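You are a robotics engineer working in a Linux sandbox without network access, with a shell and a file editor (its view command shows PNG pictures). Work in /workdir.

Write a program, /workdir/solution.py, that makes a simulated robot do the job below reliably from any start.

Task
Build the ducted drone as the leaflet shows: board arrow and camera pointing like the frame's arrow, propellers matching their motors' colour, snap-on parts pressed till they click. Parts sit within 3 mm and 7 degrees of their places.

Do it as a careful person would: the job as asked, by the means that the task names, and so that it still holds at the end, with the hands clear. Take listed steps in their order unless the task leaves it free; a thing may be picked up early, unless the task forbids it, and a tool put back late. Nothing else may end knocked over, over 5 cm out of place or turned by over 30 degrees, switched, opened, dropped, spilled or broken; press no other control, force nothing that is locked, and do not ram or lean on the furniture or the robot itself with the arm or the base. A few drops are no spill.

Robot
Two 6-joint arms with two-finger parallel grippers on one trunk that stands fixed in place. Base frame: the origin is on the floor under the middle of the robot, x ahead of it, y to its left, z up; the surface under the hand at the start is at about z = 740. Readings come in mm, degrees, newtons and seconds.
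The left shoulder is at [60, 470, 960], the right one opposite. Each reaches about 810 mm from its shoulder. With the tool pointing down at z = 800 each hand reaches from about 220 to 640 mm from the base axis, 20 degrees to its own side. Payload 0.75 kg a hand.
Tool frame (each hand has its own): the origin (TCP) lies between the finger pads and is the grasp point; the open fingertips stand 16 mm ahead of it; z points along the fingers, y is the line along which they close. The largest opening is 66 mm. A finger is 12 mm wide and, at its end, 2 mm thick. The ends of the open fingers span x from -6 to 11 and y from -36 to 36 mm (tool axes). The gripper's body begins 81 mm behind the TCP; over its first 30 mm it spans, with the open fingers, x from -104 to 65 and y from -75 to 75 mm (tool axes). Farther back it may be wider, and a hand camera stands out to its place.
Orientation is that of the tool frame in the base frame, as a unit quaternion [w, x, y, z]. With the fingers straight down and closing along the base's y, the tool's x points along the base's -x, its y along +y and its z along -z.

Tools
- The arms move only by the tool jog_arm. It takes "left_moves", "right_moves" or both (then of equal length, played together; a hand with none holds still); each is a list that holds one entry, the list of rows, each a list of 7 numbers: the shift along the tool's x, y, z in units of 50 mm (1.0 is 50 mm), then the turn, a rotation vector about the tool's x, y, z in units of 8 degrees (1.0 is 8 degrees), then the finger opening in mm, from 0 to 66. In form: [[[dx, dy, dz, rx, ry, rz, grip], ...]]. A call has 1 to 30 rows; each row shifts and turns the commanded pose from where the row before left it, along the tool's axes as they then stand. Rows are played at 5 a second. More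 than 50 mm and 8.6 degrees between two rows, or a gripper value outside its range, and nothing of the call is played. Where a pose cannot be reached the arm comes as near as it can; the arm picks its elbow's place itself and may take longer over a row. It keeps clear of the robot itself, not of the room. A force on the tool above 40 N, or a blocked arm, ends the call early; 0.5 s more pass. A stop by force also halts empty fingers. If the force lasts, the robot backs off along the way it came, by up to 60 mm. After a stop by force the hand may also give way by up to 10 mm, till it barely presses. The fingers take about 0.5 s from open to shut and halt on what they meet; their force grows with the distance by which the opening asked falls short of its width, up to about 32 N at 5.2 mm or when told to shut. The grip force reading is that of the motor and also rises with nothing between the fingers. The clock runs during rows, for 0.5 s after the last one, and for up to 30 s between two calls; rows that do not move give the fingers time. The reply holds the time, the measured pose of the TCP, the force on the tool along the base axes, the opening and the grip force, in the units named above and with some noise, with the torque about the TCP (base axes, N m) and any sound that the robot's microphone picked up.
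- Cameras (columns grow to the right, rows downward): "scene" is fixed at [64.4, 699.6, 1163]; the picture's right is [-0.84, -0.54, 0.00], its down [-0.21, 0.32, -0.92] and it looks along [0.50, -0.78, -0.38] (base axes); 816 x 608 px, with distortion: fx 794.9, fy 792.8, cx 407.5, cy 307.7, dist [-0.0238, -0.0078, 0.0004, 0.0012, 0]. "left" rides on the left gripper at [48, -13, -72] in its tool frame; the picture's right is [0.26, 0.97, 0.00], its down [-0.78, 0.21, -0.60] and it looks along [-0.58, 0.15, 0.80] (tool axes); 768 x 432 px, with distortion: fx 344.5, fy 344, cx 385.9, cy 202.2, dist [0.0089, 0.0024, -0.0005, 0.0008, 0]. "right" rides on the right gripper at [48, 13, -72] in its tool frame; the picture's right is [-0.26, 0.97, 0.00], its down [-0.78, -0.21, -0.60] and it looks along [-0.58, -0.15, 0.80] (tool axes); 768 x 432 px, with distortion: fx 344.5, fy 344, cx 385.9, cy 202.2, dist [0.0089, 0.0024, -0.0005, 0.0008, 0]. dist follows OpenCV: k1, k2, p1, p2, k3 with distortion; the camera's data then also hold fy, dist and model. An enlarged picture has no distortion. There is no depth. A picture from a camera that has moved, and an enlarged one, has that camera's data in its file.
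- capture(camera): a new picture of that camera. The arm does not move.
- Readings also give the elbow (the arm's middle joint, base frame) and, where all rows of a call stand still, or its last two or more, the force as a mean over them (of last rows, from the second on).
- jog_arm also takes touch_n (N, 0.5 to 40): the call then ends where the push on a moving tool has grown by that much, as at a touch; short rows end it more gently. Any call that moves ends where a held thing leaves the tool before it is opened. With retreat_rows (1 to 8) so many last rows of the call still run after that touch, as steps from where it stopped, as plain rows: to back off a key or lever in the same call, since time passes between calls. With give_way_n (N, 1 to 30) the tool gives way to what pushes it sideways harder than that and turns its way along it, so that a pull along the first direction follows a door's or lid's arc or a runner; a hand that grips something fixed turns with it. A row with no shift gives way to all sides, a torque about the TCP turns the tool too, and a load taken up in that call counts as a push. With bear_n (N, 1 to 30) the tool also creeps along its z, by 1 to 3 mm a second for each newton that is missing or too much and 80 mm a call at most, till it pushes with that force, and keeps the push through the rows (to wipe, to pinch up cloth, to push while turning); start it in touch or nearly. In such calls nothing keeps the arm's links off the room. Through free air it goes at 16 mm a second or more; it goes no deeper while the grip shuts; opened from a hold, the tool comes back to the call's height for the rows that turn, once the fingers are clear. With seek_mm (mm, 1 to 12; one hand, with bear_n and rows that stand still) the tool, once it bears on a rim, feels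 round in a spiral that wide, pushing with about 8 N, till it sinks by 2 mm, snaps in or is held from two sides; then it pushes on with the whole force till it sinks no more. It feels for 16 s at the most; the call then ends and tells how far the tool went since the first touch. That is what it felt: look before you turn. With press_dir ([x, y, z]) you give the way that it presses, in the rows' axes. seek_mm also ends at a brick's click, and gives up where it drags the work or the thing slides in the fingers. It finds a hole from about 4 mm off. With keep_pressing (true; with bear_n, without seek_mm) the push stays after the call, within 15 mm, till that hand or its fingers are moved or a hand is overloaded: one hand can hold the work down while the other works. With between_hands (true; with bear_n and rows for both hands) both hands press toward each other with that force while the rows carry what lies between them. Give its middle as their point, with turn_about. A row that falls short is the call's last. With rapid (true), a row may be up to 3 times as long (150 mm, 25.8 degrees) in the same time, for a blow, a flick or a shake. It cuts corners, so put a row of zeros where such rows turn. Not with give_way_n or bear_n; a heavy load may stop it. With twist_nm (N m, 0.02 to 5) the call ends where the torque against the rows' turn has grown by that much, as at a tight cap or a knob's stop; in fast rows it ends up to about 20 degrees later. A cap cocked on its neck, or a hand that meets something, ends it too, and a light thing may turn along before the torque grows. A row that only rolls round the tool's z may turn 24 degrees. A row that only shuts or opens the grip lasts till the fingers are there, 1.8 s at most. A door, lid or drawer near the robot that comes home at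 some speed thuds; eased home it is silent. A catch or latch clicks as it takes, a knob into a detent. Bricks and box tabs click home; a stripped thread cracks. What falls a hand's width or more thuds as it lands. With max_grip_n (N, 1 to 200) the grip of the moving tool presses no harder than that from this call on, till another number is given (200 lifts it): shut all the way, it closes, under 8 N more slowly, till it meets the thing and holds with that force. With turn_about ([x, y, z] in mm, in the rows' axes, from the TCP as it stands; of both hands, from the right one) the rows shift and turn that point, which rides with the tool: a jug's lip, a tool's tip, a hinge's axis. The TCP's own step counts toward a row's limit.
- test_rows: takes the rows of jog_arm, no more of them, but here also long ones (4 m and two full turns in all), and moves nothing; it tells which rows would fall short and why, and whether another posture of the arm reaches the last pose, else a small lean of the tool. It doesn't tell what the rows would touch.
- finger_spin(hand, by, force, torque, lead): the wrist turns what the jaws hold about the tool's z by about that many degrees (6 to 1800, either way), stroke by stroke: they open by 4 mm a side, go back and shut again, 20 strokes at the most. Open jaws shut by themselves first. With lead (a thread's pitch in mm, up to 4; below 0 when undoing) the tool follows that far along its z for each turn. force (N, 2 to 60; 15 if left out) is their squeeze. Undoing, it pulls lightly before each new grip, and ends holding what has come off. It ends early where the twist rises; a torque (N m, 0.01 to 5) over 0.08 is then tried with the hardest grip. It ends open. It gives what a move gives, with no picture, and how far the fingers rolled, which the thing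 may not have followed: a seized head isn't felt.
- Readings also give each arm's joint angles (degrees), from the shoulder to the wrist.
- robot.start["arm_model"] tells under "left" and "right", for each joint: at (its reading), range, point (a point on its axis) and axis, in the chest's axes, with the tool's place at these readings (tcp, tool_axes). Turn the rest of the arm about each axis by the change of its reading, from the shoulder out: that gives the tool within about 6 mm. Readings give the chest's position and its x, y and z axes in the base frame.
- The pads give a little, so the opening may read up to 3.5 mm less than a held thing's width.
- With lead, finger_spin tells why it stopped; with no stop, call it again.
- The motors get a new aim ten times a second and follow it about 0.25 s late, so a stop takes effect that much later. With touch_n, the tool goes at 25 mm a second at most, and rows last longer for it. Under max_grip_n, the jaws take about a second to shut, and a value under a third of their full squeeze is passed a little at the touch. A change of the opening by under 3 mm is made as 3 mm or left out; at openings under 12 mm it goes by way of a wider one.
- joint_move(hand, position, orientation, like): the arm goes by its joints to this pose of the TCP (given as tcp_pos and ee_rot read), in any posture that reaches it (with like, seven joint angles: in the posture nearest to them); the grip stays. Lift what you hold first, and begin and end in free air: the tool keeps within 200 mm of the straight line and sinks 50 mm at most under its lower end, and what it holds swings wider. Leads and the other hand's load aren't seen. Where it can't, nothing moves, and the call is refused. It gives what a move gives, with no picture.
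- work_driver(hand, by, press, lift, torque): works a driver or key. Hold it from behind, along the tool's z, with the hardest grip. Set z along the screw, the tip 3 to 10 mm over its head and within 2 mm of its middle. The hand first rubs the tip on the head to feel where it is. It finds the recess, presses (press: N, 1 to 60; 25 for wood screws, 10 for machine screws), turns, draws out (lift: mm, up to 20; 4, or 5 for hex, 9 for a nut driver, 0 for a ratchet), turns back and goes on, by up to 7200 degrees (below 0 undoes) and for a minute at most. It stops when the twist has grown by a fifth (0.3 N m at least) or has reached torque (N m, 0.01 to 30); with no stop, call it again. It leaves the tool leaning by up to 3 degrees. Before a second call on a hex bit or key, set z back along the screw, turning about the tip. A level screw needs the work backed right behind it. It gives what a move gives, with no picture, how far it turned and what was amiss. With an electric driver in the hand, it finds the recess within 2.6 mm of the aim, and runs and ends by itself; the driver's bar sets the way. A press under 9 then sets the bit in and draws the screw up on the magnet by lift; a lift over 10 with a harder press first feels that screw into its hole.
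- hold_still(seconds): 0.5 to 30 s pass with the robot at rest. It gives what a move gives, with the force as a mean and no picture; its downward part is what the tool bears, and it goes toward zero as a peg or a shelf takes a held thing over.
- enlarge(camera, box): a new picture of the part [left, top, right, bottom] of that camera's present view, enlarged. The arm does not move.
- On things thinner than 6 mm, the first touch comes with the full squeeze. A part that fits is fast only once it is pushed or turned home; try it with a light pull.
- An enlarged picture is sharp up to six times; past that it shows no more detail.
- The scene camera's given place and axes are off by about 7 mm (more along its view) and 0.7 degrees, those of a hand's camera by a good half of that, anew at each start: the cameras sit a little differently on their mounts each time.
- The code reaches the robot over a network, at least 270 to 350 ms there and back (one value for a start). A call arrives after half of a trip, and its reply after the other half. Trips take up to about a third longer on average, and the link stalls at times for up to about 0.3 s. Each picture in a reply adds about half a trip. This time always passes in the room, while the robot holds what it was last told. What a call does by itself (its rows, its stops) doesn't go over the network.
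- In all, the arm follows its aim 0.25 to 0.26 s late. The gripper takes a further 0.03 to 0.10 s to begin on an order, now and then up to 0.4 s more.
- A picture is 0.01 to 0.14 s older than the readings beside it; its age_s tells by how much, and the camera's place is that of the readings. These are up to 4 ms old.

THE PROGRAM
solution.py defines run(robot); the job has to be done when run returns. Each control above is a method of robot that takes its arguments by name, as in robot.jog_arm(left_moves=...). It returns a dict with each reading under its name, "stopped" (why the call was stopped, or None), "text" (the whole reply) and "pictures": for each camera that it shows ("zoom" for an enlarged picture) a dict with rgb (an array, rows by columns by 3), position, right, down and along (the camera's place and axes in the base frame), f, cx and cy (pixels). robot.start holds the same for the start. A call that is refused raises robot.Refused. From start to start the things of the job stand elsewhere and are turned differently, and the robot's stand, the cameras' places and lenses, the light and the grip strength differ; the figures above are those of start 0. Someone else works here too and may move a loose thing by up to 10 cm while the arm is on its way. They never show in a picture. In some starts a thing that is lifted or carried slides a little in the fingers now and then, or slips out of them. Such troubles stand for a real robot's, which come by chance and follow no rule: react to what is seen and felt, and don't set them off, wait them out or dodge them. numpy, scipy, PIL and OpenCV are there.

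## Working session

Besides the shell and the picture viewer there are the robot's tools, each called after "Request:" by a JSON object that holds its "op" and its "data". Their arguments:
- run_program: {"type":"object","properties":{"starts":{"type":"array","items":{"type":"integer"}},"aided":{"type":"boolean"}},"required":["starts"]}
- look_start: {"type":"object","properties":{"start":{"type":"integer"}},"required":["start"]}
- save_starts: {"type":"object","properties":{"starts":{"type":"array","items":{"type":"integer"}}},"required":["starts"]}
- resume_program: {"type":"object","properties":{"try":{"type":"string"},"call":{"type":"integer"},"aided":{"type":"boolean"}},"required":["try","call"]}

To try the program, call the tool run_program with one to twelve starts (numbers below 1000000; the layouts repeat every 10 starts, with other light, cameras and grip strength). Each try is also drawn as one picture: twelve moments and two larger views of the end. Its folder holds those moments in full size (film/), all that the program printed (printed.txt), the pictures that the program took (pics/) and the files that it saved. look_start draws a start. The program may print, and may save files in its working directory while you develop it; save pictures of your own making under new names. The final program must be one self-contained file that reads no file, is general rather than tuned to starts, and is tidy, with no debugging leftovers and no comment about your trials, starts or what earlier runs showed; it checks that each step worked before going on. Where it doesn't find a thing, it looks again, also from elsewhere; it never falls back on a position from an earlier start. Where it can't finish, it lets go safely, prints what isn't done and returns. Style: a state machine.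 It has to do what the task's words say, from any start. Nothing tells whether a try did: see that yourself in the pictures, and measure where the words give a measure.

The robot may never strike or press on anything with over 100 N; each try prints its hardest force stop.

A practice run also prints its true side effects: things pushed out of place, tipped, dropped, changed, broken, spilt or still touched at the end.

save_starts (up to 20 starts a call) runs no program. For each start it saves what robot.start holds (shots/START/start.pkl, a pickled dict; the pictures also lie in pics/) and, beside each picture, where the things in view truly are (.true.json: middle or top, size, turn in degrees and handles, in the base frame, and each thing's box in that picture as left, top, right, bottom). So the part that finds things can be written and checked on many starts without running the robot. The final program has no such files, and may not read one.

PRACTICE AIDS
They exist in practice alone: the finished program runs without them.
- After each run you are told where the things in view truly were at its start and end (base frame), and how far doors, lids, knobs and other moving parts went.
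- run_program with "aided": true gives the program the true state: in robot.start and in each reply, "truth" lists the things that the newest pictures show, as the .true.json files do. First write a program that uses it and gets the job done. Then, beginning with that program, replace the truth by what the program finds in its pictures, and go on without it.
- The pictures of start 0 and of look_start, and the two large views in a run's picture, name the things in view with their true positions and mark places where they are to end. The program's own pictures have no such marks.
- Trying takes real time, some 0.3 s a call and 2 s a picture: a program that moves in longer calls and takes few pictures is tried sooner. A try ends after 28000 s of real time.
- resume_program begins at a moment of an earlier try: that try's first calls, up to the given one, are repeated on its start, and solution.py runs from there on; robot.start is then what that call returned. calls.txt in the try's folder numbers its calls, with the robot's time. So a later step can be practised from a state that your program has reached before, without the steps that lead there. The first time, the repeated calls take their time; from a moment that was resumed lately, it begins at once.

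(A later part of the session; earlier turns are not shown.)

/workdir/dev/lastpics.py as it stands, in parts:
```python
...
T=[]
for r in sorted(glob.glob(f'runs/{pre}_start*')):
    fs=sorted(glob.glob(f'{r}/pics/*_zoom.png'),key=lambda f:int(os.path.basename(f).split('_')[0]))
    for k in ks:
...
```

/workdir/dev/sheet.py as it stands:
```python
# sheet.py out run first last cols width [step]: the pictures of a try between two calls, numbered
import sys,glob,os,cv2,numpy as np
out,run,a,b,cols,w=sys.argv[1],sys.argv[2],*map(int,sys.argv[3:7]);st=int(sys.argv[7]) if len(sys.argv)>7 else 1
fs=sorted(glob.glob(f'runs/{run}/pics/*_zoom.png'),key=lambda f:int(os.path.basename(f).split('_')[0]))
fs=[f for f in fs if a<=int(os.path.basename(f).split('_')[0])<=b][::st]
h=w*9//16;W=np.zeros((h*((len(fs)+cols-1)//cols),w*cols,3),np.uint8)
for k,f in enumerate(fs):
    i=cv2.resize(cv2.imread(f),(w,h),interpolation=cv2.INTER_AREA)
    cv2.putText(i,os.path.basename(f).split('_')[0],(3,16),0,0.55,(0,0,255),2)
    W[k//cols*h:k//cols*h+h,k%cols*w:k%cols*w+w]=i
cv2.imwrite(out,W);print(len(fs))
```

View /tmp/l1.png

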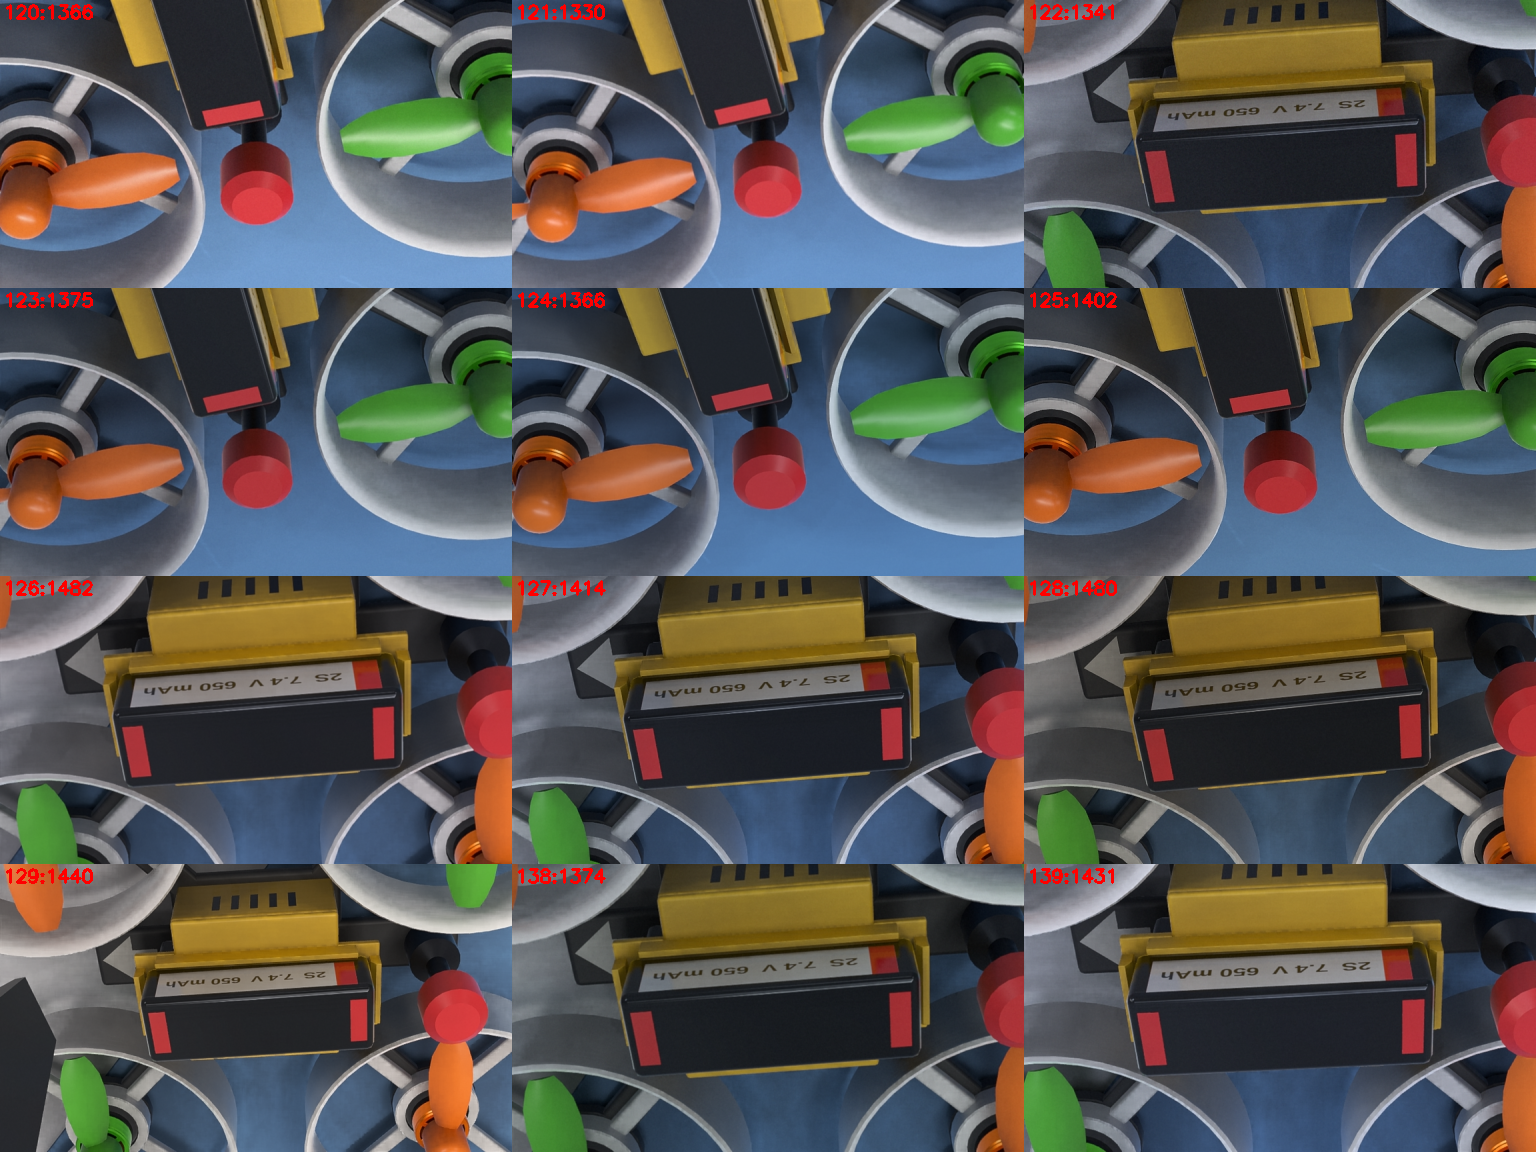

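```bash
cd /workdir; python3 dev/sheet.py /tmp/a.png 033_start128 0 1500 12 160; grep -n "def " src/k_job.py
```

```text
218
3:def hand_cloud(bench, hand):
10:def ground(bench, hand):
15:def travel(bench, hand, goal, clearance=10.0, rest=3):
33:def viewpoint(bench, hand, point, distance, rolls, flat=0.0):
57:    def __init__(self, hand, part, grip, seat=None, spot=None):
65:    def __init__(self, bench):
70:    def open_seats(self):
73:    def loose(self):
77:    def on_frame(self, part):
80:    def in_the_way(self, site):
86:    def workable(self, T, spare=0.0):
94:    def choose_site(self):
101:    def next_errand(self):
116:    def fitting(self, parts, seats):
126:    def last_grip(self, room, place, seat):
133:    def delivery(self, part, seat=None):
137:    def relay(self, parts, keep_out=()):
149:    def clearing(self, parts):
151:        def gaps(other):
162:    def spot_for(self, hand, room, grip, held, keep_out=(), away=0.0):
194:    def any_spot(self, hand, part):
211:    def __init__(self, robot):
218:    def run(self, state=None):
231:    def park(self, hand):
234:    def use(self, hand):
241:    def look_from(self, hand, point, distance, rolls, flat=0.0):
252:    def calibrate(self):
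264:    def search(self):
273:    def survey(self):
290:    def confirm(self):
299:    def miss(self, part, fallen=False):
304:    def distrust(self):
310:    def review(self):
320:    def orient(self):
334:    def choose(self):
356:    def way_to_grip(self):
359:    def approach(self):
369:    def grasp(self):
399:    def feels_load(self):
402:    def look_at_load(self):
410:    def look_at_frame(self, doubt=0.3, without=None):
416:    def way_down(self):
425:    def fits_down(self):
429:    def carry(self):
441:    def put_away(self):
452:    def let_go(self, holder):
467:    def set_down(self):
485:    def align(self):
498:    def fast(self):
505:    def press(self):
519:    def check(self):
535:    def recover(self):
557:    def frame_hangs(self):
571:    def inspect(self):
589:    def give_up(self):
592:    def abandon(self):
601:    def finish(self):
607:def run(robot):
```

View /tmp/a.png

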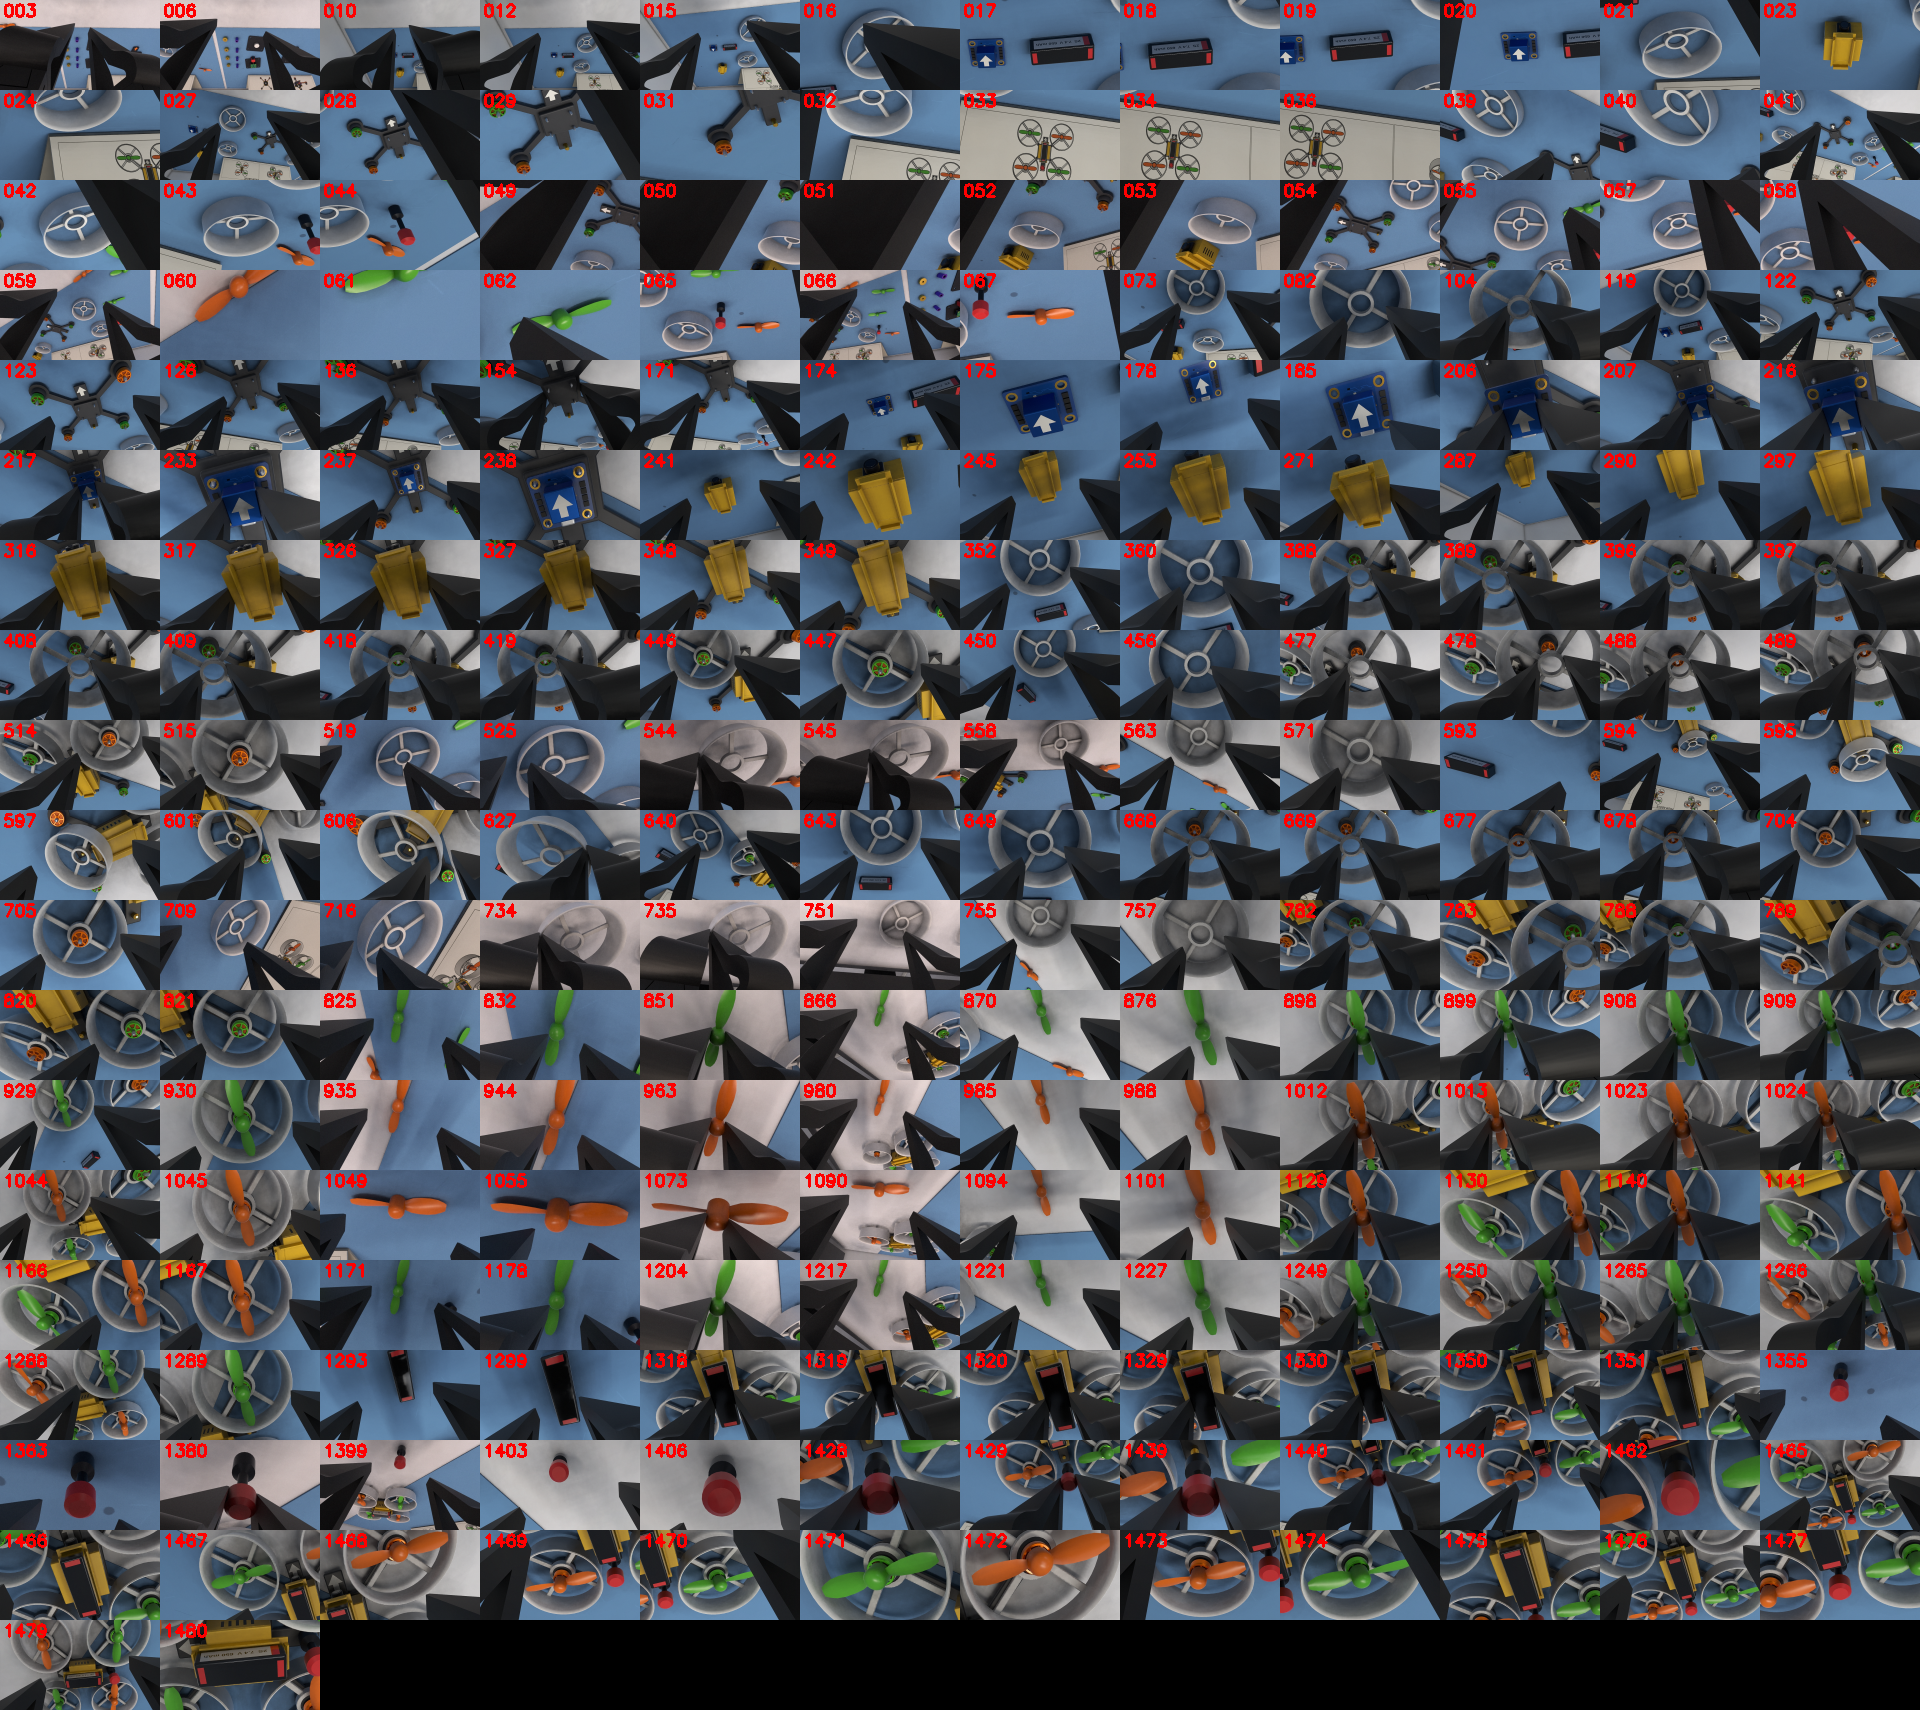

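```bash
cd /workdir; cat > dev/verify.py <<'E'
# verify.py run-prefix: the seated board and the first look of the inspection, for every try of a run
import sys,glob,os,cv2,numpy as np
pre=sys.argv[1]
num=lambda f:int(os.path.basename(f).split('_')[0])
def tile(f,r):
    i=cv2.resize(cv2.imread(f),(640,360),interpolation=cv2.INTER_AREA)
    cv2.putText(i,r.split('start')[1]+':'+str(num(f)),(3,18),0,0.6,(0,0,255),2);return i
B=[];O=[]
for r in sorted(glob.glob(f'runs/{pre}_start*')):
    fs=sorted(glob.glob(f'{r}/pics/*_zoom.png'),key=num)
    def blue(f):
        h=cv2.cvtColor(cv2.imread(f),cv2.COLOR_BGR2HSV)
        return ((h[...,0]>103)&(h[...,0]<120)&(h[...,1]>170)&(h[...,2]>45)).mean()
    k=max(i for i,f in enumerate(fs[:120]) if blue(f)>0.03)
    B.append(tile(fs[k-1],r))
    j=len(fs)-1
    while len(fs)-j<12 or num(fs[j])-num(fs[j-1])==1:j-=1
    O.append(tile(fs[j],r))
for T,n in((B,'b'),(O,'o')):
    while len(T)%3:T.append(T[0]*0)
    cv2.imwrite(f'/tmp/v{n}.png',np.vstack([np.hstack(T[i:i+3]) for i in range(0,len(T),3)]))
E
python3 dev/verify.py 033
```

```text
(no output)
```

View /tmp/vb.png

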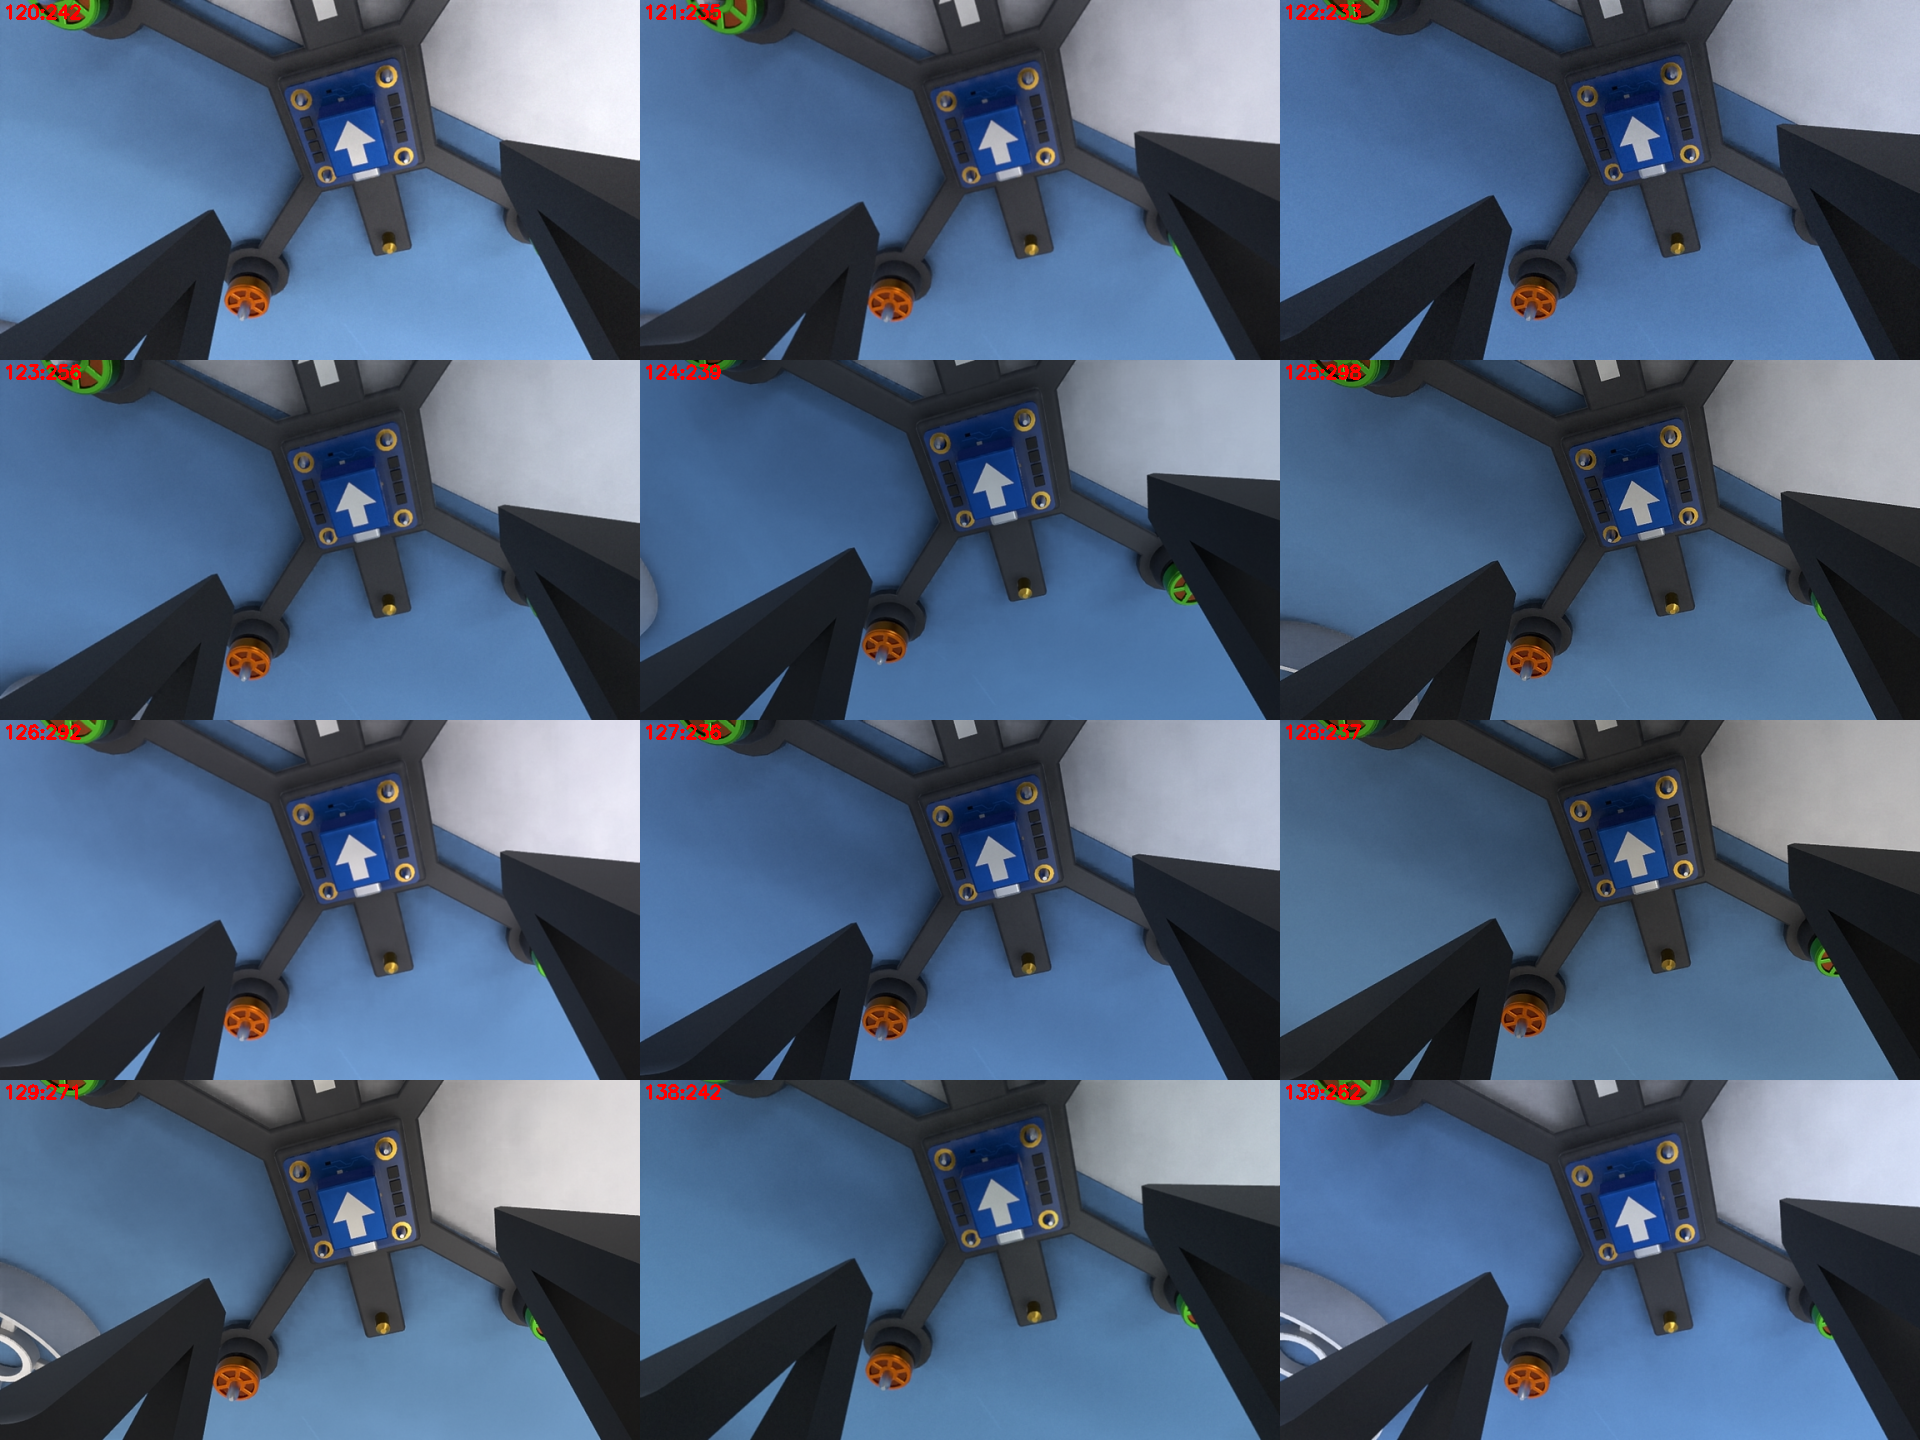

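View /tmp/vo.png

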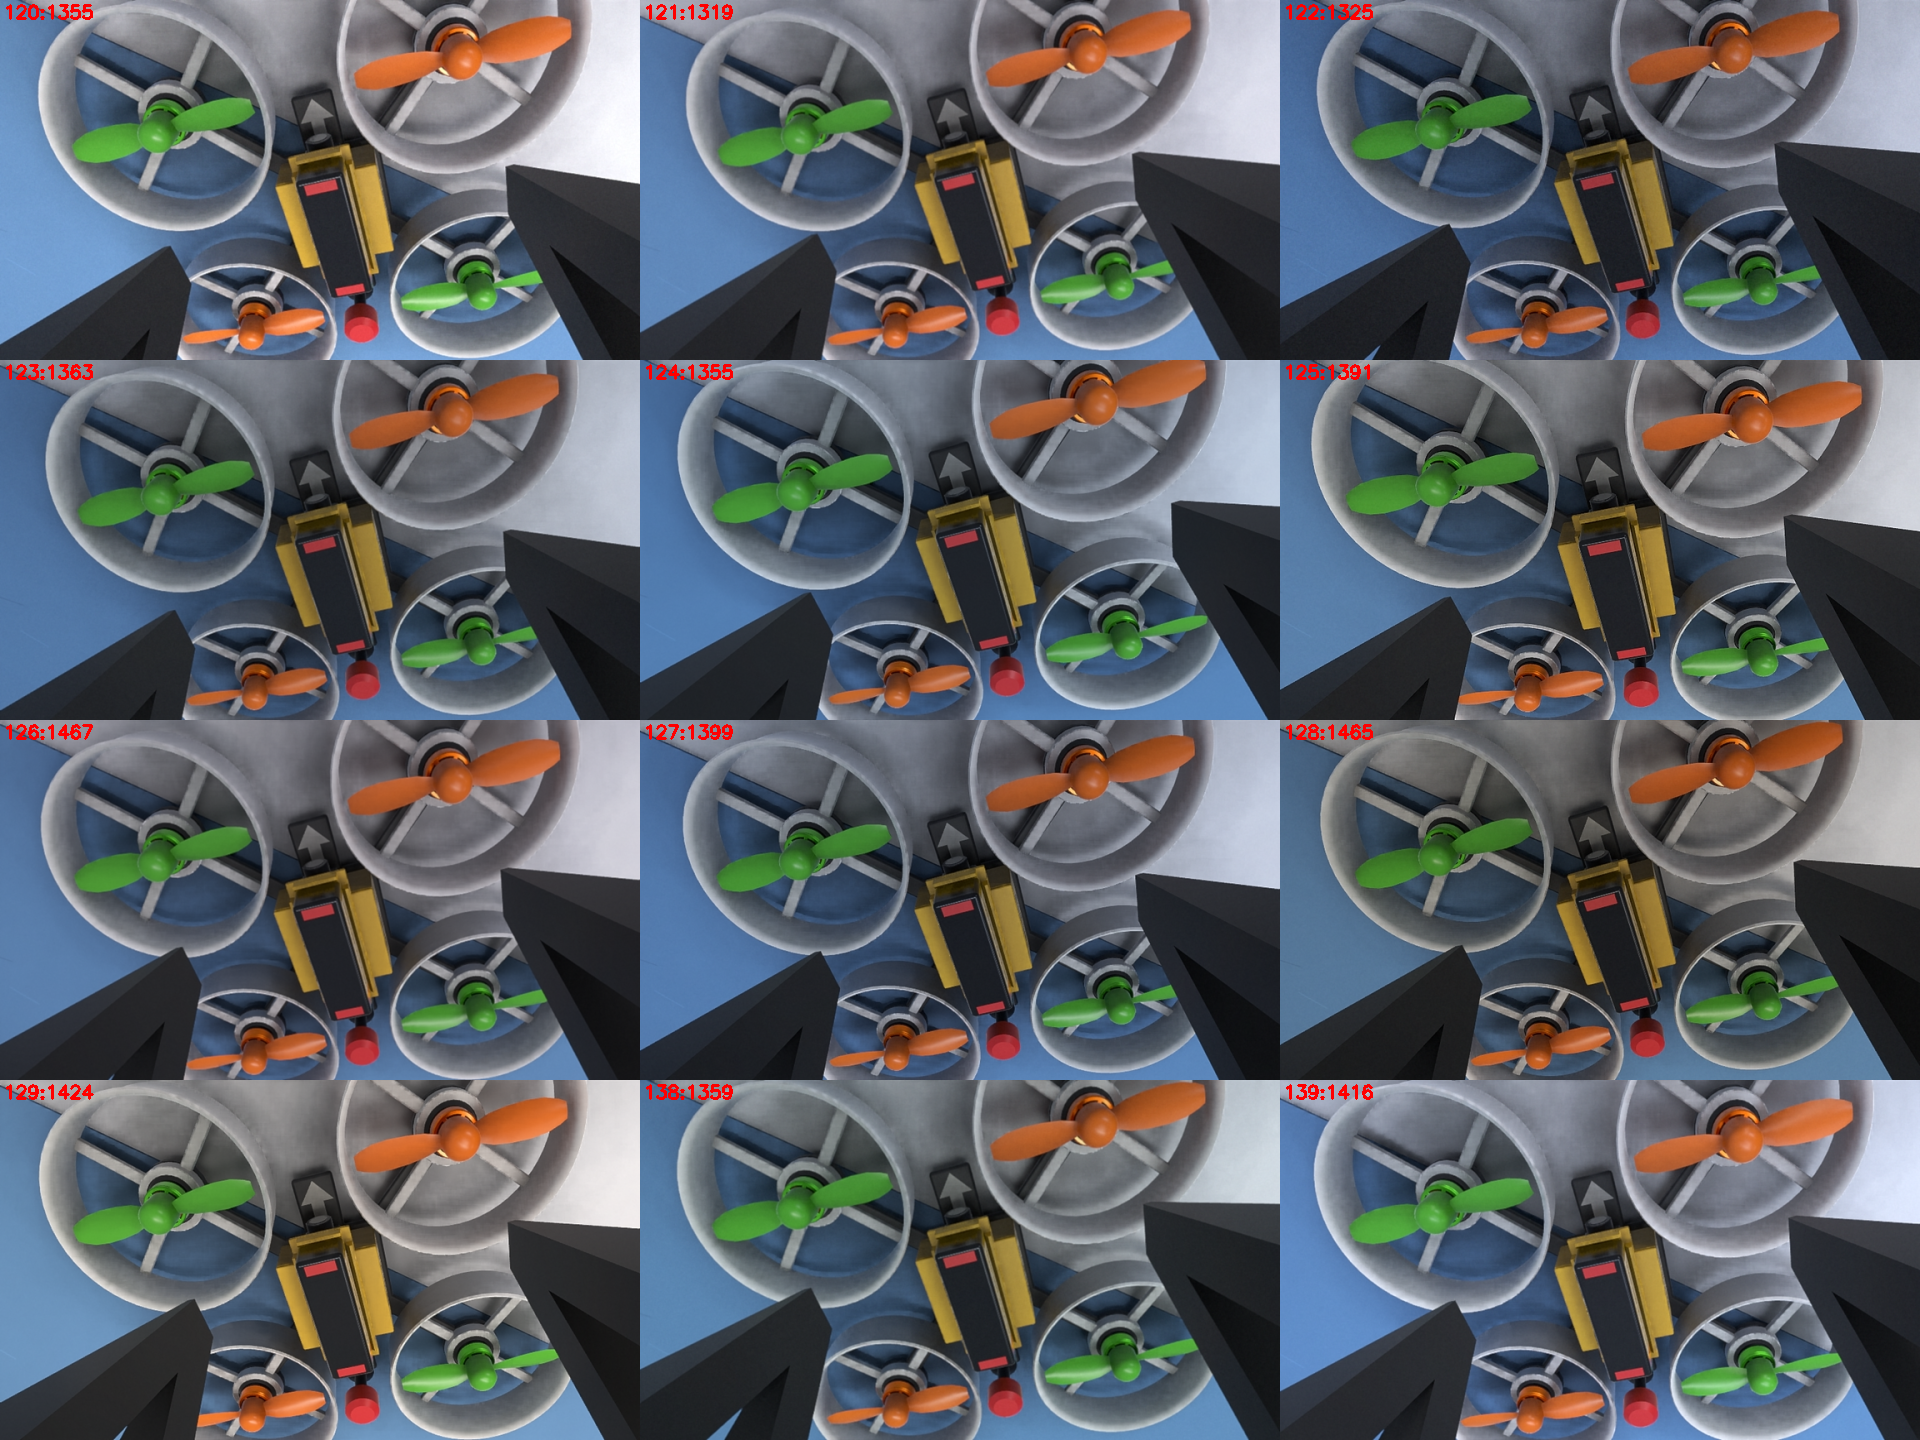

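```bash
cd /workdir; cp solution.py /workdir/dev/solution_033.py; python3 dev/sheet.py /tmp/a.png 033_start126 60 1500 14 128
```

```text
206
```

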